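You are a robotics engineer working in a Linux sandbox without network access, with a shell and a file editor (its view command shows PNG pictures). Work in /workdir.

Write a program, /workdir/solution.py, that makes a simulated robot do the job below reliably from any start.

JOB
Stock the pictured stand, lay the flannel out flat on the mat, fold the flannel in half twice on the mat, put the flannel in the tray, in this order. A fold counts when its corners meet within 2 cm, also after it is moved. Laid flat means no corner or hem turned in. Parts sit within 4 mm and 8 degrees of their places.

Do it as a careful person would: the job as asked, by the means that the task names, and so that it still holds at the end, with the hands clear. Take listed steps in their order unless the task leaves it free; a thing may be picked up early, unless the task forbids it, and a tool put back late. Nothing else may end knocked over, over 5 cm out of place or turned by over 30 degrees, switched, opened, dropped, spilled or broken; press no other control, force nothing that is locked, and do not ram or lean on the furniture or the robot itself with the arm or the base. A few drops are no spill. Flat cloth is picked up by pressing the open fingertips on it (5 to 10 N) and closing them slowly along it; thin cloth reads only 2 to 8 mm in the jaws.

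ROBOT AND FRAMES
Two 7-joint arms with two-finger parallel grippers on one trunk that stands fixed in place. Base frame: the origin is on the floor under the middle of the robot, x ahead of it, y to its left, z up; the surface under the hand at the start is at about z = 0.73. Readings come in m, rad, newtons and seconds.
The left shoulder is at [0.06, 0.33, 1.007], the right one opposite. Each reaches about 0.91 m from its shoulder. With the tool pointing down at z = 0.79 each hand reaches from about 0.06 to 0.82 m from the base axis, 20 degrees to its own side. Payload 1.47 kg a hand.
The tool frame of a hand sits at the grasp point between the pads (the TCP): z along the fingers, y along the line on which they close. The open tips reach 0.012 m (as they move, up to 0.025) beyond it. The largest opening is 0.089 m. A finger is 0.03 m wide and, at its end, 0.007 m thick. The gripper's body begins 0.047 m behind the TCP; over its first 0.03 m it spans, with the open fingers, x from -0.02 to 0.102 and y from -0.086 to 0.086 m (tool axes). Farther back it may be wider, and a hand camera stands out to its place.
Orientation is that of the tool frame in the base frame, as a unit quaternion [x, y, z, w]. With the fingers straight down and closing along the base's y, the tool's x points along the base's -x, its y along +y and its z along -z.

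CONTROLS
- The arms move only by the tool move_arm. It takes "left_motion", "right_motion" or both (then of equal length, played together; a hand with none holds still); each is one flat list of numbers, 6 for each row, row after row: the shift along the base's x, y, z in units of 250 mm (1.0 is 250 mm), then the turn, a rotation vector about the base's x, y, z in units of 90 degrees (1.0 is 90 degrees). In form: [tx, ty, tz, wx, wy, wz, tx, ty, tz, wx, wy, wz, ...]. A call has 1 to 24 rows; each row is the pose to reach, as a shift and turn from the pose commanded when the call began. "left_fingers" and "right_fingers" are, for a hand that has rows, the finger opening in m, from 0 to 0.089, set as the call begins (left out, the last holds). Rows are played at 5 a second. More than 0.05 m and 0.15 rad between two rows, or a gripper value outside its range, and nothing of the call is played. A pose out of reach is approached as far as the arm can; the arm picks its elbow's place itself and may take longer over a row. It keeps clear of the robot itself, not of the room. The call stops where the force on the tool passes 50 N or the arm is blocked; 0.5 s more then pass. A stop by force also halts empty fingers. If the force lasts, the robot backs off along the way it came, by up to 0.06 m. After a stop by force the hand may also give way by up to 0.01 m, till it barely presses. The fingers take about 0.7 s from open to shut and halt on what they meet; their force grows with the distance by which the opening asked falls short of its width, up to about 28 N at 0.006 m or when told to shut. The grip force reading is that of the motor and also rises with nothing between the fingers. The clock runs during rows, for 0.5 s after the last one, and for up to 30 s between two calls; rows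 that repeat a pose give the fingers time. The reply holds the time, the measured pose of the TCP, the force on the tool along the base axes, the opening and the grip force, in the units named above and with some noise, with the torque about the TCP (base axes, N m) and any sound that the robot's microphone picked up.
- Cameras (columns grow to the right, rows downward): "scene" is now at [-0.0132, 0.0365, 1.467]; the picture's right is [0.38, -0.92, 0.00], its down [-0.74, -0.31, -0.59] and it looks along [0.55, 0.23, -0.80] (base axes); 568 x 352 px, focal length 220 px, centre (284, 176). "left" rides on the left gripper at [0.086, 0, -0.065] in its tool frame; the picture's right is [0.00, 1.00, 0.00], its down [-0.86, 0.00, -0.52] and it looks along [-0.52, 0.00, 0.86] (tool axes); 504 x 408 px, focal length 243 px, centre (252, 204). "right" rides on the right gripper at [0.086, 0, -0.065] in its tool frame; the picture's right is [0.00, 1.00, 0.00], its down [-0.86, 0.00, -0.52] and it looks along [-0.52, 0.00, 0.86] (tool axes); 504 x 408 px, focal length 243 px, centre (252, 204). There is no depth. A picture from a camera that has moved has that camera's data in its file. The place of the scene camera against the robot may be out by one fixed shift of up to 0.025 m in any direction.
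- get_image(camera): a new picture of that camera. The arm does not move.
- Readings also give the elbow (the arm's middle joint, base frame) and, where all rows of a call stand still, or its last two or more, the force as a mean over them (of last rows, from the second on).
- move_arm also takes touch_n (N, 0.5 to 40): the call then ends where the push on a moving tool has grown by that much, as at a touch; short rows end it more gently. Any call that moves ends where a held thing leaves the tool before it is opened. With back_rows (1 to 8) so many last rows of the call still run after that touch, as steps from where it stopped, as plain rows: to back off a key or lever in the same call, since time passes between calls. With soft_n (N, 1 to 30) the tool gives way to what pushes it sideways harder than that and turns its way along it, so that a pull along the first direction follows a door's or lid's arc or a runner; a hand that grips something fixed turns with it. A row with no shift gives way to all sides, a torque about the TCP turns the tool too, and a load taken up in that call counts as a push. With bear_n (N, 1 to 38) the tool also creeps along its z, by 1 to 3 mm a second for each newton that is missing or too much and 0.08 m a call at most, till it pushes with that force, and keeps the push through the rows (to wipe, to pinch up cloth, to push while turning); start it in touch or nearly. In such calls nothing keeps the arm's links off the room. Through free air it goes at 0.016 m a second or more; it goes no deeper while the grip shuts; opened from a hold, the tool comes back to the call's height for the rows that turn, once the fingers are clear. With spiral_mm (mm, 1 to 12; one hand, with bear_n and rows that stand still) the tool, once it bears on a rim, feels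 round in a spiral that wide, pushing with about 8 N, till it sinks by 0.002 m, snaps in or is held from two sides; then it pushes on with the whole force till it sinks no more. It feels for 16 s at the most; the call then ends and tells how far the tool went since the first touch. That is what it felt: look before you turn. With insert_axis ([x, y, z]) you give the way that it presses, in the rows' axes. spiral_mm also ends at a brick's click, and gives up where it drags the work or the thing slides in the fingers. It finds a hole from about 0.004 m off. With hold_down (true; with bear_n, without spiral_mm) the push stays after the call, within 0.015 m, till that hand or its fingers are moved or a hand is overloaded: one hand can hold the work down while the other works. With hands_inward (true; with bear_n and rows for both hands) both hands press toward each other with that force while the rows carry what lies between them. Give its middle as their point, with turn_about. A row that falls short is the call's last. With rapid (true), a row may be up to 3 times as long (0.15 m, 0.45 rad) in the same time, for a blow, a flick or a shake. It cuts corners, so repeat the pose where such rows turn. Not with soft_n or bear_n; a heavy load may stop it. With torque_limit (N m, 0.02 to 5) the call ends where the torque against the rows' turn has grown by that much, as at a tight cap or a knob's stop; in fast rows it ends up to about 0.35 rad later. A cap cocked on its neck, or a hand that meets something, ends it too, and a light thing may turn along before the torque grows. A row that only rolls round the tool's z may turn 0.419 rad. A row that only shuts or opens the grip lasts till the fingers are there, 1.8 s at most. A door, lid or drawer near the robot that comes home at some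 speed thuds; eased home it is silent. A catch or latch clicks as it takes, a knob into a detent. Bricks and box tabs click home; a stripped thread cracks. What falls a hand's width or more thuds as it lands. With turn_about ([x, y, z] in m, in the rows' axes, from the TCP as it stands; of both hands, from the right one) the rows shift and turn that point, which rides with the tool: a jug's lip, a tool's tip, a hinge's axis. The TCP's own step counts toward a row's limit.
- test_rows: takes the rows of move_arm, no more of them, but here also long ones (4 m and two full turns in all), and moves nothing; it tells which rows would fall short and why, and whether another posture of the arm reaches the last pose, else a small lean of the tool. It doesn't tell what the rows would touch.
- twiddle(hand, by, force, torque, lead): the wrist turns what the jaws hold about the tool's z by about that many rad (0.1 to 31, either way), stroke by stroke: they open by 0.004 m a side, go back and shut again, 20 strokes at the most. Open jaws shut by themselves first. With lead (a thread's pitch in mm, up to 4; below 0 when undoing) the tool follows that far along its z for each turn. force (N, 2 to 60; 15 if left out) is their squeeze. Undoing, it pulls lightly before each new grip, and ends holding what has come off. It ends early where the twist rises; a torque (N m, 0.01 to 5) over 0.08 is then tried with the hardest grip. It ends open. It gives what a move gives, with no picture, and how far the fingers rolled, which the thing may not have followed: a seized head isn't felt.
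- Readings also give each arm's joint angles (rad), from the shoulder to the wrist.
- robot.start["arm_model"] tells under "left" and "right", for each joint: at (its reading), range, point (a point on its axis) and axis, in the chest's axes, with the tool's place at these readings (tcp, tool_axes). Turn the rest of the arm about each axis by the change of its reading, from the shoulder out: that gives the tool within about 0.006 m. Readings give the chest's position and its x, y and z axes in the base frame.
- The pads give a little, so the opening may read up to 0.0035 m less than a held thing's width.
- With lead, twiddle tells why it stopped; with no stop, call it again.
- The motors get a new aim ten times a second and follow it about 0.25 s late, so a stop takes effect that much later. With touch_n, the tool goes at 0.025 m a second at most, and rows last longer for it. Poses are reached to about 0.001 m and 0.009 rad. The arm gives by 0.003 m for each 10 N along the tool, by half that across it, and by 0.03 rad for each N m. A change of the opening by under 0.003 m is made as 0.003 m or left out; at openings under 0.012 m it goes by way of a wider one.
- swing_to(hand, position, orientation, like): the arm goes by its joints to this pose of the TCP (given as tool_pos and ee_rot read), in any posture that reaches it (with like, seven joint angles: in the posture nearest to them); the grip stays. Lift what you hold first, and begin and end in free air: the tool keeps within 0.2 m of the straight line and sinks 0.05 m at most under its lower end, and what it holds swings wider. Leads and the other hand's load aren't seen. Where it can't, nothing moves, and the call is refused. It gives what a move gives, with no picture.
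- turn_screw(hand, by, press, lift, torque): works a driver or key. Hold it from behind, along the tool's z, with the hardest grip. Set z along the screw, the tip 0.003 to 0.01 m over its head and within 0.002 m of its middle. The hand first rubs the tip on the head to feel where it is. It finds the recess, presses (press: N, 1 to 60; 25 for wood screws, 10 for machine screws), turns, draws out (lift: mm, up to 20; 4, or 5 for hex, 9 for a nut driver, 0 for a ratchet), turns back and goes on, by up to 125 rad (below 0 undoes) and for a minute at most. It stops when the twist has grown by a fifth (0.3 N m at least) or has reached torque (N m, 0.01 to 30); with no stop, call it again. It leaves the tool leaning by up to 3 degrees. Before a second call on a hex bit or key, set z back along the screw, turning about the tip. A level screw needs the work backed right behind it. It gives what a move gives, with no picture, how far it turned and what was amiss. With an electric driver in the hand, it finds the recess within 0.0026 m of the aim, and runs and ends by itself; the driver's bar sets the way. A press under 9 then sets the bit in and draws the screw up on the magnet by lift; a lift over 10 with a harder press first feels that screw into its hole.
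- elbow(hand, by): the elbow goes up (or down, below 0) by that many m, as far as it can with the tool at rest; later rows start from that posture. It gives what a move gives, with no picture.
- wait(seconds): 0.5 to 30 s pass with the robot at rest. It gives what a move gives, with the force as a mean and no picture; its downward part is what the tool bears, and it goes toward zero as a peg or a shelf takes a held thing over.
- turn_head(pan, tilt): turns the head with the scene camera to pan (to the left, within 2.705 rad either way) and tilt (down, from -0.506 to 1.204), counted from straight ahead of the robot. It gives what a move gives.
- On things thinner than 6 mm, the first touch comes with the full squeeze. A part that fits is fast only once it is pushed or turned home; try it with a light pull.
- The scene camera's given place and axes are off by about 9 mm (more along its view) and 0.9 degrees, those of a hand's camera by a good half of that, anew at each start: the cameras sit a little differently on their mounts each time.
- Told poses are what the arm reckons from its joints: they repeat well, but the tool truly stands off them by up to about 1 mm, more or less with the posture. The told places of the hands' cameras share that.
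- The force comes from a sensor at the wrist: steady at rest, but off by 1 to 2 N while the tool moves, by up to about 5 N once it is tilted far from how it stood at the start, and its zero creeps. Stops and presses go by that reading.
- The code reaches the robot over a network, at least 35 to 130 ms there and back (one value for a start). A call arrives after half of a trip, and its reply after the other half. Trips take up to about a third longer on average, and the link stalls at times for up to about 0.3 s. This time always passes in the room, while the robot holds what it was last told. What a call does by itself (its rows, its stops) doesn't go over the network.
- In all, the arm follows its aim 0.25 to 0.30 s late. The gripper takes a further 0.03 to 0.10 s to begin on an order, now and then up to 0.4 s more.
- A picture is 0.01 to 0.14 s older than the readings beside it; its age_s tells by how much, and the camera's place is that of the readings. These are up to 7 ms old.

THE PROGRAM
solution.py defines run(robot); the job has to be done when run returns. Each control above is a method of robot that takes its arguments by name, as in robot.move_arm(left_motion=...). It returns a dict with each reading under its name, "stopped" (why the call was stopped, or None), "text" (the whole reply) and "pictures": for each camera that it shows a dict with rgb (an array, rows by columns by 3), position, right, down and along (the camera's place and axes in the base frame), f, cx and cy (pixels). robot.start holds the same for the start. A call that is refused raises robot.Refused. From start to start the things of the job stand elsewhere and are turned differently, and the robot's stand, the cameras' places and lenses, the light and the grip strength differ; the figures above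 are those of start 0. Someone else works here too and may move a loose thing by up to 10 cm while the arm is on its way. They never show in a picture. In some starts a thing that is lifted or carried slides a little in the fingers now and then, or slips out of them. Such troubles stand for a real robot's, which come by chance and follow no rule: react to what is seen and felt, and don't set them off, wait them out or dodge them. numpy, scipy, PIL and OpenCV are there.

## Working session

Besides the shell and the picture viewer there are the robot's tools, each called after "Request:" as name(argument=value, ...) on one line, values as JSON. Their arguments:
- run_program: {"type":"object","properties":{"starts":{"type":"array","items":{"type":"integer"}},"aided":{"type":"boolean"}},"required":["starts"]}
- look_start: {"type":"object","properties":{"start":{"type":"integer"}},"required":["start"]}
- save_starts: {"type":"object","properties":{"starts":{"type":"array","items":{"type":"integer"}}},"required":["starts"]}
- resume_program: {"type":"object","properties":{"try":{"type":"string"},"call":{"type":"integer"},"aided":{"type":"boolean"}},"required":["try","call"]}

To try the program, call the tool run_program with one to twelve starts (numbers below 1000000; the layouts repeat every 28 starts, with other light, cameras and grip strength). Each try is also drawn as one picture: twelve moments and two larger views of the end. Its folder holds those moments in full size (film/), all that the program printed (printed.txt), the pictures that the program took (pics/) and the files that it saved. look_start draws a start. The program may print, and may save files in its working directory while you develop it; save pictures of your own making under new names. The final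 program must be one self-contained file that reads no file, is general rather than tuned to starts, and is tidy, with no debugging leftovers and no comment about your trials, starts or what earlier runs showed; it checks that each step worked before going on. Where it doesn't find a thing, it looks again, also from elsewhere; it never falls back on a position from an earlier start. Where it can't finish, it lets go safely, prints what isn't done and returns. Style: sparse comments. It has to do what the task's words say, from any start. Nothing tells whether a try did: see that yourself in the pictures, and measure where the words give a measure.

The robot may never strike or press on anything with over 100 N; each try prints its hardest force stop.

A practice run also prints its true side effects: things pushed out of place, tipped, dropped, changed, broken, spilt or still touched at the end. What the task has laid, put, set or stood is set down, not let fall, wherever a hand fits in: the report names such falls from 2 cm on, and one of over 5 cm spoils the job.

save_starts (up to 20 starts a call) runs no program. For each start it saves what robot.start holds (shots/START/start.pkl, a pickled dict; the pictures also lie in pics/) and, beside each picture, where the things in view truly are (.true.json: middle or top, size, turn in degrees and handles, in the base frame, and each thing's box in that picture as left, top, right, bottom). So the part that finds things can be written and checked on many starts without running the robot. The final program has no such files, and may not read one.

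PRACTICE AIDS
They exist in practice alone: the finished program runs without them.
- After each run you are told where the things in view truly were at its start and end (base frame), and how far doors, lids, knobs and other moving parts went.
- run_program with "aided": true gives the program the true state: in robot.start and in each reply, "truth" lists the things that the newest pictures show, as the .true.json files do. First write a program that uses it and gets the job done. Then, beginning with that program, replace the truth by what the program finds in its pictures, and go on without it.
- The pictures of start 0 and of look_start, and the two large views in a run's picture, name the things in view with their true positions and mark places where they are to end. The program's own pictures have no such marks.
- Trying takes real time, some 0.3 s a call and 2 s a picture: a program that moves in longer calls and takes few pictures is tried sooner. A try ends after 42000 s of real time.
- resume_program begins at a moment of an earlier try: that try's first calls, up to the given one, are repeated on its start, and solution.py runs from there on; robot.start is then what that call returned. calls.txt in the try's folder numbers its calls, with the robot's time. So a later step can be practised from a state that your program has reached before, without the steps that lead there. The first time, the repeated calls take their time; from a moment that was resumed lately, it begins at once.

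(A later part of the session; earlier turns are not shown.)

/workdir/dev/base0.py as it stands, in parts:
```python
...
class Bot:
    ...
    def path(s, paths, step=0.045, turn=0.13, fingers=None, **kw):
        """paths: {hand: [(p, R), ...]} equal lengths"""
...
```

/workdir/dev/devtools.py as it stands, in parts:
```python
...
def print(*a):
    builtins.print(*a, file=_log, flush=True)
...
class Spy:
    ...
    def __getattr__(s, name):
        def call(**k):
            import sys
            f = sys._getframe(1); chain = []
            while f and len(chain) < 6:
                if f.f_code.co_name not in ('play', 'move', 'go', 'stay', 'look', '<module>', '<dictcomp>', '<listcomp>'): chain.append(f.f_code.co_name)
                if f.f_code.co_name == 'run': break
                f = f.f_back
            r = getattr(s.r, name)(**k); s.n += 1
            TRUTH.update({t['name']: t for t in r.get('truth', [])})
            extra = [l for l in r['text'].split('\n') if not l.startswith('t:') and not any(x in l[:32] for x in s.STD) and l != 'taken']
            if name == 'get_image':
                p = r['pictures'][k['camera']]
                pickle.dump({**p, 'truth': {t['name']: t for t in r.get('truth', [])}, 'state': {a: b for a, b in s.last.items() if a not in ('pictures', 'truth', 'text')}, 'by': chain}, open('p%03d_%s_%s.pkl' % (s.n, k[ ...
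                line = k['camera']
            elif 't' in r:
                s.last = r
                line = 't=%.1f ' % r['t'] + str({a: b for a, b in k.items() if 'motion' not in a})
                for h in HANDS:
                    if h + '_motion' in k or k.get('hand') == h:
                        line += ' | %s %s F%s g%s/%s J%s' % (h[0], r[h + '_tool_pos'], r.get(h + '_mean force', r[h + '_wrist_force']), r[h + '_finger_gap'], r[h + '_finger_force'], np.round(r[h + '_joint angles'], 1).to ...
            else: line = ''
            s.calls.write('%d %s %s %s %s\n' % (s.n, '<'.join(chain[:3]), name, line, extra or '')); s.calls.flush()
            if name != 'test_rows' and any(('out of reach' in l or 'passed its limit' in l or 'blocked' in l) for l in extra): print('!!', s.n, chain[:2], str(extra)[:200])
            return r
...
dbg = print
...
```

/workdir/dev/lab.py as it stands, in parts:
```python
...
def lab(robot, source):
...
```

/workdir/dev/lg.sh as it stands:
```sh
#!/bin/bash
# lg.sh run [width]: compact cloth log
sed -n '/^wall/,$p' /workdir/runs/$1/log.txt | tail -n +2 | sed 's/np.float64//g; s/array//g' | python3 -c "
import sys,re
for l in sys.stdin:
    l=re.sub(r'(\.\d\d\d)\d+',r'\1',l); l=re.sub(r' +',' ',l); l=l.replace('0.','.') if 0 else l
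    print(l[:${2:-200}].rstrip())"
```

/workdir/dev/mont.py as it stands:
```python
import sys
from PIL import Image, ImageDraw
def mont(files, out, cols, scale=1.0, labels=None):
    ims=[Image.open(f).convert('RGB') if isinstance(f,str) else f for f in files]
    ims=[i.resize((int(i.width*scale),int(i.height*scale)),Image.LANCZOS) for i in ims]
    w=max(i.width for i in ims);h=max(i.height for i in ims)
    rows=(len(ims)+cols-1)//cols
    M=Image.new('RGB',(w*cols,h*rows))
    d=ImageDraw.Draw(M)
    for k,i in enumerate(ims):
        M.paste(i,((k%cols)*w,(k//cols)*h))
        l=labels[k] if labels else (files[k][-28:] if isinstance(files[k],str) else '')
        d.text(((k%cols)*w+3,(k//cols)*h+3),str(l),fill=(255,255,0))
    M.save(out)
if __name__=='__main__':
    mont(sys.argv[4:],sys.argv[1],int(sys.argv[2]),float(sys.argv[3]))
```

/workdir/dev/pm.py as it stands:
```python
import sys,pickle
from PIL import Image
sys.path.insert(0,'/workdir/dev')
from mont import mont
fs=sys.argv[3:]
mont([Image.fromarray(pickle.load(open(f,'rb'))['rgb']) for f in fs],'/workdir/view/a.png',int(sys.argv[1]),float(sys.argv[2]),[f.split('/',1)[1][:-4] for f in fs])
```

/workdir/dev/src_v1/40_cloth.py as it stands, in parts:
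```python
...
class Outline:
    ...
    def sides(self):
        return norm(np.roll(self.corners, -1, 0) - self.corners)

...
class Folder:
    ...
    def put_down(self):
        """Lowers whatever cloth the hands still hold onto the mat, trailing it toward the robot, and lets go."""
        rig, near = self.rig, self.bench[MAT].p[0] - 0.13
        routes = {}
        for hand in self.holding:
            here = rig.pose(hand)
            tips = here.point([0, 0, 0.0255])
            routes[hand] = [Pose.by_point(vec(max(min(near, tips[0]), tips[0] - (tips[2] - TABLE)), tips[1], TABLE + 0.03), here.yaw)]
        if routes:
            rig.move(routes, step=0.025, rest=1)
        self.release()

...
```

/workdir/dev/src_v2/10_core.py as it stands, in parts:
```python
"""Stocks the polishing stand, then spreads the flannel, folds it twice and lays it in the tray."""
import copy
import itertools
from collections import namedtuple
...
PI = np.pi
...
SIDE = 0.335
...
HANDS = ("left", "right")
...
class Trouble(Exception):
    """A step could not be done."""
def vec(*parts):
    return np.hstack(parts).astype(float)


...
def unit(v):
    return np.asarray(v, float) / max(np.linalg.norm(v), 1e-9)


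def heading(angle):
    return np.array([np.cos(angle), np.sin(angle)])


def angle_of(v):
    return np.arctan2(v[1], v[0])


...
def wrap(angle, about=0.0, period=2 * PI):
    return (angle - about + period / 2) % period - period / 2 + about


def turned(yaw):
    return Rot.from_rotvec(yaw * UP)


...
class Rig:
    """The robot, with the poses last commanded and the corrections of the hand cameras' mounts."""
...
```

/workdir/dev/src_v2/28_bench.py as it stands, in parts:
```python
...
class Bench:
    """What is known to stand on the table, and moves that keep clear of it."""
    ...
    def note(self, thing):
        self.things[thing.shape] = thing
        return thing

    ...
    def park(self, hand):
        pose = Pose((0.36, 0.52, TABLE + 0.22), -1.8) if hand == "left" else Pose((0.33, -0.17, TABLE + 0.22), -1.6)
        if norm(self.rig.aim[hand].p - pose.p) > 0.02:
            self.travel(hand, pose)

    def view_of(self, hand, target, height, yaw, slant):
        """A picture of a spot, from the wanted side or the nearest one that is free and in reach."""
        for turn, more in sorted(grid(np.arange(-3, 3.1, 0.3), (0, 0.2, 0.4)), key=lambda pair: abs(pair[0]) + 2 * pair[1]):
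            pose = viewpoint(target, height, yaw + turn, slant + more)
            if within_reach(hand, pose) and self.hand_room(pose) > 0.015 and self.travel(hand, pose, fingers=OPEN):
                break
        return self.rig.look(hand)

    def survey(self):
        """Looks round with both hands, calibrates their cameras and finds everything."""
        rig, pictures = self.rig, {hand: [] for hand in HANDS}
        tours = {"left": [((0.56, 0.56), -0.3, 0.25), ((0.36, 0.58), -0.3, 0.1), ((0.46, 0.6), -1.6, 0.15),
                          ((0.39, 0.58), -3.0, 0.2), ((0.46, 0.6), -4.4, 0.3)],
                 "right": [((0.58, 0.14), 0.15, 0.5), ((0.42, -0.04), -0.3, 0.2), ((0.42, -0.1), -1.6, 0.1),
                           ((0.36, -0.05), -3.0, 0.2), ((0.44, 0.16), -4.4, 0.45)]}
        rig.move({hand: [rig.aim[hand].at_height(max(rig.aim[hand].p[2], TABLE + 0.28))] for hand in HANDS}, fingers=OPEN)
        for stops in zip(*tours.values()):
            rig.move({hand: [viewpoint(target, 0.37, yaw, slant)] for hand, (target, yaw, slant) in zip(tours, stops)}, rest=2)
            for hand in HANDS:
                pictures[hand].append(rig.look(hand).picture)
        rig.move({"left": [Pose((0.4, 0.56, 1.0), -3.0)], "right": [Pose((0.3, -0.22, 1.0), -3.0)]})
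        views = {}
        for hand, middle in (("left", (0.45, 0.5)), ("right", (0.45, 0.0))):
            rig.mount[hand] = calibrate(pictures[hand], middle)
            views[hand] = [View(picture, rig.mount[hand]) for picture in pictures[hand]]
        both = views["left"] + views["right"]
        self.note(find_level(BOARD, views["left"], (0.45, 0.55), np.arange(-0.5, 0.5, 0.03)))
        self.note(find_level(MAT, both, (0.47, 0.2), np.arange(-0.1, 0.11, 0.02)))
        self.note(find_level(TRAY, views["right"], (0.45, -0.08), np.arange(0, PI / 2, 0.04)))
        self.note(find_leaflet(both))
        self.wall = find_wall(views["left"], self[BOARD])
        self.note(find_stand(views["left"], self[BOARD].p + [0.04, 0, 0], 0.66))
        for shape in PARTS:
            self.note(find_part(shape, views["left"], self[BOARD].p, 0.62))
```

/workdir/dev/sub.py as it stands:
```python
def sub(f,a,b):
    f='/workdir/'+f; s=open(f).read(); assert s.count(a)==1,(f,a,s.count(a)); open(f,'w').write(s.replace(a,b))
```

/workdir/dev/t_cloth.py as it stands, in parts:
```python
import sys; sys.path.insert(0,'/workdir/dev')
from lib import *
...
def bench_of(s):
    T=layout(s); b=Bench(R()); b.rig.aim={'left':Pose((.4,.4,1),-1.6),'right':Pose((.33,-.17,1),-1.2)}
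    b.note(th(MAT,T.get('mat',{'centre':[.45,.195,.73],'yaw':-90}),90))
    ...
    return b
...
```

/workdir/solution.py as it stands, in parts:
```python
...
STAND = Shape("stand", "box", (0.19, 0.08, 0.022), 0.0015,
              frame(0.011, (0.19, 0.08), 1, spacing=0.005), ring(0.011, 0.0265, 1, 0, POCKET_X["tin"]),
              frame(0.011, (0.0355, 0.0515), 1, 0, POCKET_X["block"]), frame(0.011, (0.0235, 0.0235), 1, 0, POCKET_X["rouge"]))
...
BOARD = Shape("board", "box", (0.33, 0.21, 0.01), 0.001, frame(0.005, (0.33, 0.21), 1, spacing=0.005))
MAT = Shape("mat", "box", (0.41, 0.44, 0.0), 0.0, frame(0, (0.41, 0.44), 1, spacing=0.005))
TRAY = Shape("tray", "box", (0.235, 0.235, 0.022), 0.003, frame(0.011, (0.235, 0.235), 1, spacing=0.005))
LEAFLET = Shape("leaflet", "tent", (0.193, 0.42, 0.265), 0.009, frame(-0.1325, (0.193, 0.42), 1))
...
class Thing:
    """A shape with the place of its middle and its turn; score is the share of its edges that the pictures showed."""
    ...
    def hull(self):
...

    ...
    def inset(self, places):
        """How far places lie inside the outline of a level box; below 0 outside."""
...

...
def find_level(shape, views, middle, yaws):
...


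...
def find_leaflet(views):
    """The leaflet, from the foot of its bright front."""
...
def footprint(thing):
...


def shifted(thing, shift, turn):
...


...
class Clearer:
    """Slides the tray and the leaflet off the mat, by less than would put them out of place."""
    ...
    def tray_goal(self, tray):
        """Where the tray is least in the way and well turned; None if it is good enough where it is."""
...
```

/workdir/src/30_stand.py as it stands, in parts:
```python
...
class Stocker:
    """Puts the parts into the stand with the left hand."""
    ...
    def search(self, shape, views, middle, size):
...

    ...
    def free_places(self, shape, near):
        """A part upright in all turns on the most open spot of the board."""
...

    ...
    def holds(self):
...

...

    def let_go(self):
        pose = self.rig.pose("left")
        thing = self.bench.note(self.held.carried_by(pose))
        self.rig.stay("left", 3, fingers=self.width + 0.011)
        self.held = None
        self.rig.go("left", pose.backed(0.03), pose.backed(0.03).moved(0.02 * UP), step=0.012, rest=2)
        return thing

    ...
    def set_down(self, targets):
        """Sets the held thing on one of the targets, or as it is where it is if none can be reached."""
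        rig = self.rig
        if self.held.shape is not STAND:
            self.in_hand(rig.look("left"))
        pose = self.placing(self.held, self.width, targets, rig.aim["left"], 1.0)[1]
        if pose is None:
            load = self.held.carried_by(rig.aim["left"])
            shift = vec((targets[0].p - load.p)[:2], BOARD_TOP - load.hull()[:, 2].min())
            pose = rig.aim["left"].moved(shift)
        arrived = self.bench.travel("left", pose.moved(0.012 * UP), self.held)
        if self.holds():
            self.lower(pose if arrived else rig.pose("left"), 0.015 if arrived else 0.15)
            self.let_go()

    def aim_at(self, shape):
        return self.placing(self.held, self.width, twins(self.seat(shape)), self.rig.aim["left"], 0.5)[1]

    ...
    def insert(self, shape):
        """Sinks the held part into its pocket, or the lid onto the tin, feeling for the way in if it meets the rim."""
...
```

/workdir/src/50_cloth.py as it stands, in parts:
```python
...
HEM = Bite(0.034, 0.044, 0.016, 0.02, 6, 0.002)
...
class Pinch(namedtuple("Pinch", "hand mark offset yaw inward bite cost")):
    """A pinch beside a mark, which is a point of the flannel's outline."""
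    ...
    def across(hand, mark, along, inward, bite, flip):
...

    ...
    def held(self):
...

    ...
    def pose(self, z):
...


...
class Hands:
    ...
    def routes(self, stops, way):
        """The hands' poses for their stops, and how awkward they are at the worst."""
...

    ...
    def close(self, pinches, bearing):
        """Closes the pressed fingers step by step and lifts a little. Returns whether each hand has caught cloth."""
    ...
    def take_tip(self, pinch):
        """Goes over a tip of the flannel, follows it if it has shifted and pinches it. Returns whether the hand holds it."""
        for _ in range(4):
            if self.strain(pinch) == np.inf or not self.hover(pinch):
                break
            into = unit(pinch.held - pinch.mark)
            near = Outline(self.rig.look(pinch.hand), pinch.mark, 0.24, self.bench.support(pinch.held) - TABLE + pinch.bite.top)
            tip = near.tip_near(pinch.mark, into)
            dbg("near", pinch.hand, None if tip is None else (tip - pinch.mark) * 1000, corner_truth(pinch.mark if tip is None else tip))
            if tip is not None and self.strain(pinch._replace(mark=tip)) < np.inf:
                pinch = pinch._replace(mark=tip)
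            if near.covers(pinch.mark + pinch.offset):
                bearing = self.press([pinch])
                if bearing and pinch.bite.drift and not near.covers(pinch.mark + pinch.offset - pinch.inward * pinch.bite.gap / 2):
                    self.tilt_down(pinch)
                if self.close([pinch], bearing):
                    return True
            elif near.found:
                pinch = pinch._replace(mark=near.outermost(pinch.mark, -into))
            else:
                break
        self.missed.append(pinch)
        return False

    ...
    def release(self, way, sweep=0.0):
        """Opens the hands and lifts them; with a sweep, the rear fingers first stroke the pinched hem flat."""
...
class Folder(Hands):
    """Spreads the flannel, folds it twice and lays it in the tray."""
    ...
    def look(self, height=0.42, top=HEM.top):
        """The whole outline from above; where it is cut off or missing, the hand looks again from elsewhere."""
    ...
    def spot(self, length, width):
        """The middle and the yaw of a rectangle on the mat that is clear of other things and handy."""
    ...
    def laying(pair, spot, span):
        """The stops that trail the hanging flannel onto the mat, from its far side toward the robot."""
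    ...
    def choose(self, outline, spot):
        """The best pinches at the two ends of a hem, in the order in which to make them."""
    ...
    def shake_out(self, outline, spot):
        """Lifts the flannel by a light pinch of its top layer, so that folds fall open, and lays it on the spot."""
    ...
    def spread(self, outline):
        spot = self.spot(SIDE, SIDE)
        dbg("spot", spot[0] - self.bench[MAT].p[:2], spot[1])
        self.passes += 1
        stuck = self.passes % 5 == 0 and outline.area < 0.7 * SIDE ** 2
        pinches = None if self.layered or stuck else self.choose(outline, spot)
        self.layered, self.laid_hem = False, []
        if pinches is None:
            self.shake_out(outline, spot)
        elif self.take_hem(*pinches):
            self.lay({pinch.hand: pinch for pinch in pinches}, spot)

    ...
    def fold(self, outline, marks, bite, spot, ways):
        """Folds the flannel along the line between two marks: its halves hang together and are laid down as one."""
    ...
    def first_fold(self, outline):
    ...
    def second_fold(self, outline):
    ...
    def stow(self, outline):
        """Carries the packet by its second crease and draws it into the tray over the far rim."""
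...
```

```bash
cd /workdir && python3 - <<'EOF'
import sys; sys.path.insert(0,'/workdir/dev')
from sub import sub
sub('src/50_cloth.py','''        stuck = self.passes % 5 == 0 and outline.area < 0.7 * SIDE ** 2
        pinches = None if self.layered or stuck else self.choose(outline, spot)
''','''        doubled = (self.layered or self.passes % 5 == 0) and outline.area < 0.62 * SIDE ** 2
        pinches = None if doubled else self.choose(outline, spot)
''')
sub('src/50_cloth.py','''                if self.close([pinch], bearing):
                    return True
''','''                if self.close([pinch], bearing):
                    return True
                pinch = pinch._replace(offset=pinch.offset + 0.007 * into)
''')
sub('src/28_bench.py','''    def survey(self):''','''    def find(self, search, views, hand, place):
        """Notes what a search of the pictures finds; while that is doubtful, the hand looks again from other sides."""
        for attempt in range(4):
            thing = search(views)
            if thing.score > 0.35:
                return self.note(thing)
            views = views + [self.view_of(hand, place + 0.07 * heading(2 * attempt + k), 0.4, -0.5 - attempt - k, 0.2) for k in (0, 1.5)]
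        raise Trouble(f"the {thing.shape.name} was not found")

    def survey(self):''')
sub('src/28_bench.py','''        self.note(find_level(BOARD, views["left"], (0.45, 0.55), np.arange(-0.5, 0.5, 0.03)))
        self.note(find_level(MAT, both, (0.47, 0.2), np.arange(-0.1, 0.11, 0.02)))
        self.note(find_level(TRAY, views["right"], (0.45, -0.08), np.arange(0, PI / 2, 0.04)))
        self.note(find_leaflet(both))
''','''        self.find(find_leaflet, both, "left", vec(0.55, 0.2))
        for shape, seen, hand, place, yaws in ((BOARD, views["left"], "left", vec(0.45, 0.55), np.arange(-0.5, 0.5, 0.03)),
                                               (MAT, both, "left", vec(0.47, 0.2), np.arange(-0.1, 0.11, 0.02)),
                                               (TRAY, views["right"], "right", vec(0.45, -0.08), np.arange(0, PI / 2, 0.04))):
            self.find(lambda seen: find_level(shape, seen, place, yaws), seen, hand, place)
''')
sub('src/30_stand.py','''    def let_go(self):
        pose''','''    def release(self):
        pose''')
s=open('/workdir/src/30_stand.py').read().replace('self.let_go()','self.release()')
s=s.replace('''    def aim_at(self, shape):''','''    def let_go(self):
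        """Sets whatever the hand still holds on a free spot of the board."""
        if self.holds():
            self.set_down(self.free_places(self.held.shape, self.rig.pose("left").p))

    def aim_at(self, shape):''').replace('''            if self.holds():
                self.set_down(self.free_places(shape, self.rig.pose("left").p))
            if straight_in:''','''            self.let_go()
            if straight_in:''')
open('/workdir/src/30_stand.py','w').write(s)
sub('src/10_core.py','import copy\n','import contextlib\nimport copy\n')
EOF
cat > src/90_main.py <<'EOF'

# ---------------------------------------------------------------- the job

def run(robot):
    bench = Bench(Rig(robot))
    try:
        bench.survey()
    except Exception as trouble:
        print(f"Neither the stand nor the flannel is done: {trouble}.")
        return
    for worker, undone in ((Stocker(bench), "The stand is not fully stocked"), (Folder(bench), "The flannel is not folded and in the tray")):
        try:
            worker.run()
        except Exception as trouble:
            print(f"{undone}: {trouble}.")
            dbg(__import__("traceback").format_exc()[-900:])
            bench.bumps = 0
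            with contextlib.suppress(Trouble, robot.Refused):
                worker.let_go()
    with contextlib.suppress(Trouble, robot.Refused):
        for hand in HANDS:
            bench.park(hand)
EOF
cat > dev/build.sh <<'EOF'
#!/bin/bash
# build.sh -> final program (dbg lines stripped);  build.sh exp.py -> dev program
cd /workdir
if [ -z "$1" ]; then cat src/*.py | grep -vE '^\s*dbg(_look)?\(' > solution.py; else cat src/*.py dev/devtools.py "$@" > solution.py; fi
python3 -c "import ast;ast.parse(open('solution.py').read())"
EOF
grep -n -A1 "dbg(" src/*.py | grep -E "^\S+-[0-9]+-\s{14,}np\." ; sed -i 's/^\(\s*\)dbg("in hand", best.shape.name, best.score, (best.inside(pose).p - self.held.p) \* 1000,$/\1dbg("in hand", best.shape.name, best.score, (best.inside(pose).p - self.held.p) * 1000, against_truth(best))/; /^ *np.degrees((best.inside(pose).rot/d' src/30_stand.py
dev/build.sh && grep -c . solution.py && grep -n "against_truth\|cloth_truth\|corner_truth" solution.py
cat > dev/t_plan.py <<'EOF'
import sys; sys.path.insert(0,'/workdir/dev')
from t_cloth import *
import builtins, lib
class Box:
    def __init__(s, m, yaw, l, w): s.box = s.corners = np.array([m+turned(yaw).apply([x*l/2,y*w/2,0])[:2] for x,y in ((-1,1),(-1,-1),(1,-1),(1,1))])
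    def nearest(s, a, b): return a
for s in map(int, sys.argv[1:] or range(28)):
    b=bench_of(s); b.wall=b[MAT].p[1]+.6; t0=time.time(); c=Clearer(b); out=['%2d'%s]
    tray=b[TRAY]; g=c.tray_goal(tray)
    if g: b.note(g)
    L=b[LEAFLET]; L=b.note(Thing(LEAFLET,L.p,turned(wrap(L.yaw,0,PI))))
    if b[MAT].inset(footprint(L)).max()>.003:
        turn=np.clip(-L.yaw,-.3,.3); b.note(shifted(L,.039*heading(L.yaw+turn/2),turn)); out.append('push')
    st=b[STAND]; intr=b[MAT].inset(st.hull()).max()
    if intr>.02: b.note(shifted(st,(0,intr),0)); out.append('stand')
    f=Folder(b); spot=f.spot(SIDE,SIDE); t1=time.time()-t0; m,psi=spot; o=Box(m,psi,SIDE,SIDE); C=o.box
    out.append('spot %s %.2f in %.3f'%(np.round(m,3),psi,b[MAT].inset(C).min()))
    pair={'left':Pinch.across('left',C[0],unit(C[1]-C[0]),heading(psi),HEM,0),'right':Pinch.across('right',C[1],unit(C[0]-C[1]),heading(psi),HEM,0)}
    r,cost=f.routes(f.laying(pair,spot,.311),heading(psi)); out.append('lay %.2f'%cost)
    f.take_both=lambda *a: False; logs=[]
    f.fold.__func__.__globals__['dbg']=lambda *a: logs.append(a)
    def rep(n): _,costs,mid,way,ps=logs[-1]; out.append('%s %s %s %s'%(n,[float(x) for x in costs],mid.round(2),ps and [float(p[1]) for p in ps])); return mid,way
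    f.first_fold(o); mid,way=rep('f1'); f.second_fold(Box(mid,wrap(angle_of(way)+PI/2,0,PI),SIDE,SIDE/2)); mid,way=rep('f2')
    Clearer.find_tray=lambda self: self.bench[TRAY]
    f.stow(Box(mid,wrap(angle_of(way),0,PI),SIDE/2,SIDE/2)); rep('st')
    builtins.print(' | '.join(out),'%.1f %.0fs'%(t1,time.time()-t0),flush=True)
EOF
(python3 dev/t_plan.py $(seq 0 13) > /tmp/a.txt 2>&1 & python3 dev/t_plan.py $(seq 14 27) > /tmp/b.txt 2>&1; wait); cat /tmp/a.txt /tmp/b.txt
```

```text
src/30_stand.py-121-              np.degrees((best.inside(pose).rot * self.held.rot.inv()).as_rotvec()), against_truth(best))
1640
Traceback (most recent call last):
  File "/workdir/dev/t_plan.py", line 12, in <module>
    if b[MAT].inset(footprint(L)).max()>.003:
                    ^^^^^^^^^
NameError: name 'footprint' is not defined
Traceback (most recent call last):
  File "/workdir/dev/t_plan.py", line 12, in <module>
    if b[MAT].inset(footprint(L)).max()>.003:
                    ^^^^^^^^^
NameError: name 'footprint' is not defined
```

```bash
cd /workdir && grep -n "footprint" src/*.py | head; head -12 src/45_room.py; ls -la src; diff dev/src_v2/45_room.py src/45_room.py | head -40; tail -5 dev/lib.py; head -3 dev/t_cloth.py; which python3; python3 -c "
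import sys; sys.path.insert(0,'/workdir/dev')
import lib; print([n for n in dir(lib) if 'foot' in n or 'shift' in n])"
```

```text
# ---------------------------------------------------------------- making room on the mat

def footdbg(thing):
    return thing.point(grid(np.linspace(-1, 1, 9), np.linspace(-1, 1, 9), [0]) * thing.shape.size / 2)


def shifted(thing, shift, turn):
    return Thing(thing.shape, thing.p + vec(shift, 0), turned(turn) * thing.rot)


def tray_heading(tray):
total 128
drwxr-xr-x 2 agent agent  4096 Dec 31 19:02 .
drwxr-xr-x 9 agent agent  4096 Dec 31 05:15 ..
-rw-r--r-- 1 agent agent 10794 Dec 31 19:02 10_core.py
-rw-r--r-- 1 agent agent  5952 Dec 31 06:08 20_view.py
-rw-r--r-- 1 agent agent 17544 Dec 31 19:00 25_shape.py
-rw-r--r-- 1 agent agent  7361 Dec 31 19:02 28_bench.py
-rw-r--r-- 1 agent agent 22410 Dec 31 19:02 30_stand.py
-rw-r--r-- 1 agent agent  6950 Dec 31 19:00 40_outline.py
-rw-r--r-- 1 agent agent  6555 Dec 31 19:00 45_room.py
-rw-r--r-- 1 agent agent 28655 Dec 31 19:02 50_cloth.py
-rw-r--r-- 1 agent agent   828 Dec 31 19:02 90_main.py
4c4
< def footprint(thing):
---
> def footdbg(thing):
29c29
<             print("tray", tray.score, against_truth(tray))
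---
>             dbg("tray", tray.score, against_truth(tray))
34a35,41
>     def find_leaflet(self):
>         bench, front = self.bench, self.bench[LEAFLET].point([-0.12, 0, 0])[:2]
>         bench.park("right")
>         leaflet = find_leaflet([bench.view_of("left", front + [0, y], 0.34, -PI / 2, 0.1) for y in (-0.08, 0.08)])
>         dbg("leaflet", leaflet.score, against_truth(leaflet), leaflet.p, leaflet.yaw)
>         return bench.note(leaflet)
> 
38c45
<             hull = footprint(place)
---
>             hull = footdbg(place)
62c69
<         print("tray again", seen.score, seen.p - tray.p, "goal", goal.p - tray.p, goal.yaw - tray.yaw)
---
>         dbg("tray again", seen.score, seen.p - tray.p, "goal", goal.p - tray.p, goal.yaw - tray.yaw)
66c73
<             print("tray grip", rig.gap("right"), rig.force("right"))
---
>             dbg("tray grip", rig.gap("right"), rig.force("right"))
69c76
<             print("tray slid", rig.gap("right"), rig.force("right"), rig.pose("right").p - end.p)
---
>             dbg("tray slid", rig.gap("right"), rig.force("right"), rig.pose("right").p - end.p)
88c95
<         if bench[MAT].inset(footprint(bench[LEAFLET])).max() < 0.003:
---
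>         if bench[MAT].inset(footdbg(bench[LEAFLET])).max() < 0.003:
90,93c97
<         bench.park("right")
<         front = bench[LEAFLET].point([-0.12, 0, 0])
<         views = [bench.view_of("left", front[:2] + [0, y], 0.34, -PI / 2, 0.1) for y in (-0.08, 0.08)]
    return Thing(shape, t['centre'], turned(np.radians(t['yaw']))), t['tilt']
def cloth_truth(): return ''
def corner_truth(p): return ''
def dbg(*a): pass
def dbg_look(*a): pass
import sys; sys.path.insert(0,'/workdir/dev')
from lib import *
def th(shape,t,dy=0): return Thing(shape,np.array(t.get('centre',t.get('top')),float),turned(np.radians(t['yaw']+dy)))
/bin/python3
['footdbg', 'shifted']
```

```bash
cd /workdir && sed -i 's/footdbg/footprint/g' src/45_room.py; (OMP_NUM_THREADS=1 python3 dev/t_plan.py $(seq 0 13) > /tmp/a.txt 2>&1 & OMP_NUM_THREADS=1 python3 dev/t_plan.py $(seq 14 27) > /tmp/b.txt 2>&1; wait); cat /tmp/a.txt /tmp/b.txt
```

```text
 0 | spot [0.495 0.226] 0.00 in 0.033 | lay 0.57 | f1 [0.22, 0.01] [0.5  0.16] [-3.14, 0.0] | f2 [0.0] [0.42 0.16] [-1.57, -4.71] | st [0.01] [ 0.45 -0.13] [-1.57, -4.71] 0.4 1s
 1 | spot [0.445 0.209] 0.00 in 0.033 | lay 0.29 | f1 [0.18, 0.0] [0.45 0.16] [-3.14, 0.0] | f2 [0.0] [0.4  0.16] [-1.57, -4.71] | st [0.0] [ 0.41 -0.12] [-1.57, -4.71] 0.5 2s
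 2 | spot [0.45  0.209] 0.00 in 0.037 | lay 0.32 | f1 [0.18, 0.0] [0.45 0.16] [-3.14, -0.0] | f2 [0.0] [0.4  0.16] [-1.57, -4.71] | st [0.0] [ 0.44 -0.14] [-1.57, -4.71] 0.4 1s
 3 | push | spot [0.417 0.205] 0.00 in 0.005 | lay 0.19 | f1 [0.75, 0.33] [0.42 0.16] [-6.28, 0.0] | f2 [0.0] [0.4  0.16] [-1.57, -4.71] | st [0.0] [ 0.37 -0.15] [-1.57, -4.71] 0.5 1s
 4 | spot [0.495 0.264] 0.00 in 0.033 | lay 0.70 | f1 [0.44, 0.0] [0.5  0.18] [-3.14, 0.0] | f2 [0.01] [0.42 0.18] [-1.57, -4.71] | st [0.01] [ 0.5  -0.08] [-1.57, -4.71] 0.4 1s
 5 | stand | spot [0.441 0.195] 0.00 in 0.028 | lay 0.20 | f1 [0.18, 0.0] [0.45 0.16] [-3.14, 0.0] | f2 [0.0] [0.4  0.16] [-1.57, -4.71] | st [0.04] [ 0.4  -0.18] [-1.57, -4.71] 0.5 1s
 6 | spot [0.45  0.205] 0.00 in 0.037 | lay 0.32 | f1 [0.18, 0.0] [0.45 0.16] [-3.14, 0.0] | f2 [0.0] [0.4  0.16] [-1.57, -4.71] | st [0.0] [ 0.42 -0.15] [-1.57, -4.71] 0.5 2s
 7 | spot [0.45  0.295] 0.00 in 0.037 | lay 0.56 | f1 [0.77, 0.0] [0.45 0.22] [-3.14, 0.0] | f2 [0.04] [0.4  0.22] [-1.57, -4.71] | st [0.0] [ 0.4  -0.06] [-1.57, -4.71] 0.5 2s
 8 | spot [0.445 0.264] 0.00 in 0.033 | lay 0.43 | f1 [0.41, 0.0] [0.45 0.18] [-3.14, -0.0] | f2 [0.01] [0.4 0.2] [-1.57, -4.71] | st [0.01] [ 0.46 -0.1 ] [-1.57, -4.71] 0.5 2s
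 9 | push | stand | spot [0.436 0.185] 0.00 in 0.023 | lay 0.20 | f1 [0.73, 0.31] [0.44 0.16] [-6.28, -0.0] | f2 [0.0] [0.4  0.16] [-1.57, -4.71] | st [0.0] [ 0.41 -0.16] [-1.57, -4.71] 0.5 2s
10 | spot [0.495 0.305] 0.00 in 0.033 | lay 1.06 | f1 [0.84, 0.05] [0.5  0.22] [-3.14, -0.0] | f2 [0.04] [0.42 0.22] [-1.57, -4.71] | st [0.0] [ 0.47 -0.05] [-1.57, -4.71] 0.5 2s
11 | spot [0.431 0.328] 0.00 in 0.019 | lay 0.65 | f1 [1.33, 0.29] [0.43 0.27] [-3.14, 0.0] | f2 [0.04] [0.4  0.25] [-1.57, -4.71] | st [0.0] [ 0.47 -0.02] [-1.57, -4.71] 0.4 2s
12 | push | spot [0.441 0.219] 0.00 in 0.028 | lay 0.29 | f1 [0.18, 0.0] [0.45 0.16] [-3.14, -0.0] | f2 [0.0] [0.4  0.16] [-1.57, -4.71] | st [0.0] [ 0.44 -0.11] [-1.57, -4.71] 0.5 1s
13 | push | stand | spot [0.431 0.176] 0.00 in 0.019 | lay 0.17 | f1 [0.73, 0.31] [0.43 0.16] [-6.28, 0.0] | f2 [0.0] [0.4  0.16] [-1.57, -4.71] | st [0.0] [ 0.4  -0.18] [-1.57, -4.71] 0.4 2s
14 | push | spot [0.427 0.283] 0.00 in 0.014 | lay 0.38 | f1 [0.92, 0.03] [0.44 0.23] [-3.14, 0.0] | f2 [0.04] [0.4  0.23] [-1.57, -4.71] | st [0.0] [ 0.38 -0.04] [-1.57, -4.71] 0.5 2s
15 | spot [0.45  0.181] 0.00 in 0.037 | lay 0.20 | f1 [0.18, 0.0] [0.45 0.16] [-3.14, 0.0] | f2 [0.0] [0.4  0.16] [-1.57, -4.71] | st [0.0] [ 0.37 -0.18] [-1.57, -4.71] 0.5 2s
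16 | stand | spot [0.431 0.209] 0.00 in 0.019 | lay 0.20 | f1 [0.18, 0.0] [0.43 0.16] [-3.14, -0.0] | f2 [0.0] [0.4  0.16] [-1.57, -4.71] | st [0.0] [ 0.4  -0.13] [-1.57, -4.71] 0.6 2s
17 | push | stand | spot [0.445 0.195] 0.00 in 0.033 | lay 0.26 | f1 [0.18, 0.0] [0.45 0.16] [-3.14, 0.0] | f2 [0.0] [0.4  0.16] [-1.57, -4.71] | st [0.0] [ 0.41 -0.15] [-1.57, -4.71] 0.5 2s
18 | stand | spot [0.436 0.224] 0.00 in 0.023 | lay 0.29 | f1 [0.31, 0.0] [0.45 0.17] [-3.14, 0.0] | f2 [0.0] [0.4  0.17] [-1.57, -4.71] | st [0.0] [ 0.47 -0.1 ] [-1.57, -4.71] 0.5 2s
19 | stand | spot [0.431 0.333] 0.00 in 0.014 | lay 0.65 | f1 [1.45, 0.4] [0.45 0.28] [-3.14, -0.0] | f2 [0.12] [0.4  0.28] [-1.57, -4.71] | st [0.0] [0.41 0.02] [-1.57, -4.71] 0.4 2s
20 | spot [0.445 0.214] 0.00 in 0.033 | lay 0.29 | f1 [0.18, 0.0] [0.45 0.16] [-3.14, 0.0] | f2 [0.0] [0.4  0.16] [-1.57, -4.71] | st [0.0] [ 0.43 -0.14] [-1.57, -4.71] 0.4 1s
21 | spot [0.427 0.233] 0.00 in 0.014 | lay 0.29 | f1 [0.41, 0.0] [0.45 0.18] [-3.14, 0.0] | f2 [0.0] [0.4  0.18] [-1.57, -4.71] | st [0.0] [ 0.37 -0.09] [-1.57, -4.71] 0.4 1s
22 | push | spot [0.422 0.14 ] 0.00 in 0.009 | lay 0.10 | f1 [0.18, 0.0] [0.44 0.16] [-3.14, 0.0] | f2 [0.0] [0.4  0.16] [-1.57, -4.71] | st [0.0] [ 0.42 -0.17] [-1.57, -4.71] 0.5 1s
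23 | spot [0.436 0.228] 0.00 in 0.019 | lay 0.29 | f1 [0.31, 0.0] [0.45 0.17] [-3.14, 0.0] | f2 [0.0] [0.4  0.17] [-1.57, -4.71] | st [0.0] [ 0.4  -0.12] [-1.57, -4.71] 0.5 2s
24 | push | spot [0.436 0.224] 0.00 in 0.023 | lay 0.29 | f1 [0.18, 0.0] [0.44 0.16] [-3.14, 0.0] | f2 [0.0] [0.4  0.16] [-1.57, -4.71] | st [0.0] [ 0.42 -0.12] [-1.57, -4.71] 0.4 1s
25 | spot [0.431 0.219] 0.00 in 0.019 | lay 0.26 | f1 [0.28, 0.0] [0.45 0.17] [-3.14, 0.0] | f2 [0.0] [0.4  0.17] [-1.57, -4.71] | st [0.0] [ 0.42 -0.1 ] [-1.57, -4.71] 0.5 2s
26 | stand | spot [0.45  0.195] 0.00 in 0.037 | lay 0.29 | f1 [0.18, 0.0] [0.45 0.16] [-3.14, -0.0] | f2 [0.0] [0.4  0.16] [-1.57, -4.71] | st [0.07] [ 0.4  -0.18] [-1.57, -4.71] 0.4 1s
27 | push | stand | spot [0.422 0.238] 0.00 in 0.009 | lay 0.29 | f1 [1.54, 0.71] [0.43 0.2 ] [-6.28, -0.0] | f2 [0.01] [0.4 0.2] [-1.57, -4.71] | st [0.0] [ 0.38 -0.08] [-1.57, -4.71] 0.5 2s
```

```bash
cd /workdir && cat > dev/exp_l4.py <<'EOF'

def run(robot):
    global MOST_STEPS
    rig, bench = lab(robot, '019_start7'); f = Folder(bench); f.place = vec(.43, .3)
    Clearer.run = lambda self: None
    f.spread = lambda outline: None
    MOST_STEPS = 4
    try:
        f.run()
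    except Exception:
        import traceback; print(traceback.format_exc()[-700:])
    f.shake_out(f.look(.3, .007), f.spot(SIDE, SIDE)); f.look()
EOF
dev/build.sh dev/lab.py dev/exp_l4.py
```

```text
(no output)
```

Request:
resume_program(try="019_start7", call=130, aided=true)

```text
start 7: the program ran to its end; ended at 364 s after 95 calls; force stops 0; side effects: none; picture: runs/023_start7/film.png
truly, at the start (base frame, m): polishing stand middle [0.51, 0.739, 0.751], turned 68.0 degrees; wax tin middle [0.3, 0.522, 0.753], turned -128.0 degrees; buffing block middle [0.368, 0.649, 0.759], turned 68.0 degrees; rouge bar middle [0.317, 0.787, 0.741], turned -180.0 degrees; wax tin lid middle [0.258, 0.658, 0.745], turned -88.0 degrees; flannel middle [0.499, 0.251, 0.748], its own corners [[0.364, 0.293, 0.731], [0.414, 0.239, 0.731], [0.568, 0.157, 0.731], [0.56, 0.377, 0.731]], 32% lying open; mat top [0.45, 0.295, 0.73], turned -90.0 degrees; cloth tray top [0.398, -0.06, 0.734], turned -72.0 degrees; polishing board middle [0.425, 0.64, 0.735], turned -90.0 degrees; tray middle [0.398, -0.06, 0.741], turned -72.0 degrees
truly, at the end (base frame, m): polishing stand middle [0.51, 0.739, 0.751], turned 68.0 degrees; wax tin middle [0.3, 0.522, 0.753], turned -128.0 degrees; buffing block middle [0.368, 0.649, 0.759], turned 68.0 degrees; rouge bar middle [0.317, 0.787, 0.741], turned -180.0 degrees; wax tin lid middle [0.258, 0.658, 0.745], turned -88.0 degrees; flannel middle [0.441, 0.329, 0.749], its own corners [[0.443, 0.306, 0.779], [0.557, 0.306, 0.731], [0.557, 0.346, 0.742], [0.505, 0.384, 0.739]], 24% lying open; mat top [0.45, 0.295, 0.73], turned -90.0 degrees; cloth tray top [0.395, -0.06, 0.734], turned -82.0 degrees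; tray middle [0.395, -0.06, 0.741], turned -82.0 degrees; leaflet middle [0.782, 0.401, 0.863], turned -94.0 degrees
```

```bash
cd /workdir; dev/lg.sh 023_start7 230
```

```text
outline 1.027 uneven 4.5 [0.341 0.345] open 0.98 top 0.743 own 601,132,1 266,139,2 267,469,11 595,461,13
outline 1.027 uneven 4.6 [0.343 0.344] open 0.98 top 0.743 own 601,132,1 266,139,2 267,469,11 595,461,13
STEP lay the flannel out flat -> 1 t=219
plan [(0.9), (0.03)] [0.435 0.233] [0. 1.] [(([0.601, 0.298]), (-3.16)), (([0.262, 0.303]), (-0.02))]
unmoved [(np.int64(166), np.int64(154)), (np.int64(160), np.int64(159)), (np.int64(162), np.int64(85)), (np.int64(157), np.int64(157))]
 shut [0.002, 0.002]
pinch True ['left', 'right'] [0.002, 0.002]
high open 0.09 top 0.935 own 606,83,40 274,72,43 274,104,41 595,99,45 [([0.592 , 0.068, 0.919]), ([0.280, 0.069, 0.919])] [0.002, 0.002]
down open 0.49 top 0.755 own 607,148,1 272,152,4 266,150,1 587,166,1 [([0.592, 0.298, 0.739]), ([0.279, 0.298, 0.738])] [0.002, 0.002]
outline 0.522 uneven 169.7 [0.171 0.348 ] open 0.53 top 0.744 own 607,148,1 272,152,4 266,150,1 587,166,1
STEP fold the flannel once -> 2 t=270
plan [(0.01)] [0.404 0.220] [-1. -0.] [(([0.436 , 0.314]), (-1.57)), (([0.436 , 0.143]), (-4.71))]
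unmoved [(np.int64(82), np.int64(82)), (np.int64(167), np.int64(165)), (np.int64(82), np.int64(82)), (np.int64(171), np.int64(171))]
 shut [0.002, 0.002]
pinch True ['left', 'right'] [0.002, 0.002]
high open 0.12 top 0.935 own 581,142,38 558,150,39 549,179,1 557,323,1 [([0.568, 0.294, 0.917]), ([0.568 , 0.147 , 0.918])] [0.002, 0.002]
down open 0.29 top 0.778 own 490,140,2 483,159,10 465,185,2 526,307,1 [([0.340, 0.293, 0.739]), ([0.340, 0.146, 0.740])] [0.002, 0.002]
outline 0.320 uneven 227.7 [0.219 0.211] open 0.32 top 0.778 own 490,138,1 485,158,9 465,184,2 526,307,1
STEP fold the flannel again -> 0 t=324
outline 0.328 uneven 225.2 [0.221 0.215] open 0.32 top 0.778 own 490,138,1 485,158,9 465,184,2 526,307,1
STEP lay the flannel out flat -> 0 t=326
Traceback (most recent call last):
 File "solution.py", line 2123, in run
 f.run()
 ~~~~~^^
 File "solution.py", line 1995, in run
 raise Trouble("it could not " + steps[done][4])
<run_path>.Trouble: it could not lay the flannel out flat

outline 0.321 uneven 227.4 [0.224 0.211] open 0.32 top 0.778 own 490,138,1 485,158,9 465,184,2 526,307,1
 shut [0.002]
pinch True ['left'] [0.002]
outline 0.246 uneven 257.5 [0.153 0.242] open 0.24 top 0.793 own 443,306,49 557,306,1 557,346,12 505,384,9
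```

```bash
cd /workdir; ls runs/023_start7/*.pkl | xargs -n1 basename | tr '\n' ' '; python3 dev/pm.py 4 0.8 $(ls runs/023_start7/p*dbg*.pkl runs/023_start7/p*left_view_of.pkl | sed -n '3,14p'); sed -n '38,62p' runs/023_start7/trace.txt | cut -c1-300
```

```text
p003_left_view_of.pkl p006_left_view_of.pkl p013_left_take_both.pkl p014_right_take_both.pkl p024_left_dbghigh.pkl p025_right_dbghigh.pkl p028_left_dbgdown.pkl p029_right_dbgdown.pkl p036_left_view_of.pkl p044_left_take_both.pkl p045_right_take_both.pkl p055_left_dbghigh.pkl p056_right_dbghigh.pkl p059_left_dbgdown.pkl p060_right_dbgdown.pkl p068_left_view_of.pkl p071_left_view_of.pkl p074_left_view_of.pkl p077_left_view_of.pkl p095_left_view_of.pkl 38 travel<park<take_both move_arm t=273.4 {} | l [0.3597, 0.52, 0.9503] F[0.18, 0.46, -0.09] g0.0888/0.0 J[-0.5, -0.4, -0.1, 2.5, -0.0, 1.1, 0.8] 
39 can_play<travel<hover test_rows  ['every row is in reach']
40 travel<hover<take_both move_arm t=279.2 {'right_fingers': 0.04} | r [0.4318, 0.1416, 0.8639] F[0.5, -0.1, 0.1] g0.0399/0.0 J[1.3, 0.6, -0.5, 1.6, 0.3, 1.0, 2.2] 
41 travel<hover<take_both move_arm t=280.6 {} | r [0.4359, 0.1554, 0.8152] F[0.26, -0.08, -0.09] g0.0399/0.1 J[1.3, 0.7, -0.5, 1.6, 0.4, 1.0, 2.3] 
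42 can_play<travel<hover test_rows  ['every row is in reach']
43 travel<hover<take_both move_arm t=283.8 {'left_fingers': 0.04} | l [0.436, 0.3025, 0.8154] F[0.84, 0.0, -0.41] g0.0397/0.1 J[-0.3, -0.0, 0.4, 2.6, 0.0, 0.6, 1.6] 
44 take_both<take_up<fold get_image left 
45 take_both<take_up<fold get_image right 
46 press<take_both<take_up move_arm t=285.8 {} | l [0.4362, 0.3022, 0.762] F[0.4, -0.2, 0.0] g0.0397/0.0 J[-0.3, 0.1, 0.3, 2.6, -0.1, 0.4, 1.7] | r [0.4361, 0.1551, 0.7628] F[0.0, -0.3, 0.1] g0.0399/0.1 J[1.3, 0.8, -0.4, 1.6, 0.4, 0.9, 2.2] 
47 <genexpr><bear<press move_arm t=287.8 {'bear_n': 8} | l [0.4372, 0.3026, 0.7554] F[-0.92, -0.01, 5.89] g0.0403/1.3 J[-0.3, 0.2, 0.3, 2.6, -0.1, 0.4, 1.7] | r [0.4371, 0.1562, 0.7565] F[-0.8, -0.95, 5.43] g0.0399/0.2 J[1.3, 0.8, -0.4, 1.6, 0.4, 0.8, 2.2] 
48 close<take_both<take_up move_arm t=288.8 {'left_fingers': 0.033, 'right_fingers': 0.033, 'bear_n': 8} | l [0.4377, 0.3022, 0.7561] F[-1.7, -0.5, 9.6] g0.0313/1.8 J[-0.3, 0.2, 0.3, 2.6, -0.1, 0.4, 1.7] | r [0.4373, 0.1569, 0.7573] F[-0.6, -0.9, 8.4] g0.0304/2.0 J[1.3, 0.8, -0.4, 1.6, 0.4, 0.9, 2.2
49 close<take_both<take_up move_arm t=289.9 {'left_fingers': 0.026000000000000002, 'right_fingers': 0.026000000000000002, 'bear_n': 8} | l [0.4376, 0.3023, 0.7564] F[-1.2, -0.3, 8.0] g0.0248/1.9 J[-0.3, 0.2, 0.3, 2.6, -0.1, 0.4, 1.7] | r [0.4376, 0.157, 0.7575] F[-0.4, -1.1, 8.7] g0.0244/1.9 J[1.3, 
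50 close<take_both<take_up move_arm t=290.9 {'left_fingers': 0.019, 'right_fingers': 0.019, 'bear_n': 8} | l [0.4376, 0.3022, 0.7565] F[-1.6, -0.7, 9.0] g0.0176/1.8 J[-0.3, 0.2, 0.3, 2.6, -0.1, 0.4, 1.7] | r [0.4377, 0.1572, 0.7575] F[-0.5, -0.6, 8.5] g0.0172/2.2 J[1.3, 0.8, -0.4, 1.6, 0.4, 0.8, 2.2
51 close<take_both<take_up move_arm t=291.9 {'left_fingers': 0.012, 'right_fingers': 0.012, 'bear_n': 8} | l [0.438, 0.3021, 0.7565] F[-0.3, -0.9, 6.4] g0.0101/1.5 J[-0.3, 0.2, 0.3, 2.6, -0.1, 0.4, 1.7] | r [0.4375, 0.1567, 0.7574] F[-0.1, 0.5, 7.4] g0.0107/1.4 J[1.3, 0.8, -0.4, 1.6, 0.4, 0.8, 2.2] 
52 close<take_both<take_up move_arm t=297.6 {'left_fingers': 0.0, 'right_fingers': 0.0} | l [0.4381, 0.3018, 0.7562] F[-0.28, -1.14, 6.01] g0.0027/6.5 J[-0.3, 0.2, 0.3, 2.6, -0.1, 0.4, 1.7] | r [0.4383, 0.1575, 0.7571] F[0.93, 0.42, 7.13] g0.0027/6.6 J[1.3, 0.8, -0.4, 1.6, 0.4, 0.8, 2.2] 
53 close<take_both<take_up move_arm t=299.0 {} | l [0.4364, 0.3022, 0.7727] F[0.1, -0.1, -0.1] g0.0027/6.3 J[-0.3, 0.1, 0.3, 2.6, -0.1, 0.5, 1.7] | r [0.4369, 0.1561, 0.7717] F[0.0, -0.2, 0.1] g0.0027/5.8 J[1.3, 0.8, -0.4, 1.5, 0.4, 0.9, 2.3] 
54 carry<take_up<fold move_arm t=302.9 {} | l [0.5685, 0.2942, 0.9431] F[0.1, -0.1, -0.1] g0.0027/6.5 J[-0.2, 0.2, 0.3, 1.9, -0.1, 1.1, 1.7] | r [0.5654, 0.147, 0.9437] F[0.2, 0.0, 0.0] g0.0027/5.8 J[1.0, 0.9, -0.5, 0.9, 0.3, 1.3, 2.2] 
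55 dbghigh<dbg_look<take_up get_image left 
56 dbghigh<dbg_look<take_up get_image right 
57 carry<lay_down<fold move_arm t=304.7 {} | l [0.5681, 0.2932, 0.92] F[0.41, 0.18, -0.29] g0.0027/6.3 J[-0.2, 0.2, 0.3, 2.0, -0.1, 1.0, 1.7] | r [0.566, 0.1481, 0.9225] F[0.06, -0.31, -0.07] g0.0027/6.2 J[1.0, 0.9, -0.5, 1.0, 0.3, 1.3, 2.2] 
58 carry<lay_down<fold move_arm t=308.9 {} | l [0.341, 0.2934, 0.7652] F[0.2, 0.1, 1.0] g0.0027/6.7 J[-0.2, -0.1, 0.3, 2.9, 0.1, 0.4, 1.6] | r [0.3409, 0.1468, 0.766] F[0.2, -0.3, 0.3] g0.0027/6.3 J[1.4, 0.6, -0.4, 1.9, 0.4, 0.7, 2.4] 
59 dbgdown<dbg_look<lay_down get_image left 
60 dbgdown<dbg_look<lay_down get_image right 
61 release<lay_down<fold move_arm t=310.3 {'left_fingers': 0.028, 'right_fingers': 0.028} | l [0.3412, 0.2935, 0.7653] F[-0.06, 0.03, 0.48] g0.0279/0.1 J[-0.2, -0.1, 0.3, 2.9, 0.1, 0.4, 1.6] | r [0.3408, 0.1472, 0.765] F[0.09, -0.22, 0.3] g0.0279/0.0 J[1.4, 0.6, -0.4, 1.9, 0.4, 0.7, 2.4] 
62 carry<release<lay_down move_arm t=312.0 {} | l [0.3287, 0.2935, 0.8151] F[0.2, -0.1, 0.1] g0.0279/0.0 J[-0.2, -0.4, 0.3, 2.9, 0.2, 0.6, 1.5] | r [0.3284, 0.1471, 0.8168] F[-0.1, -0.1, 0.1] g0.0279/0.1 J[1.5, 0.5, -0.5, 1.9, 0.3, 0.8, 2.4] 
```

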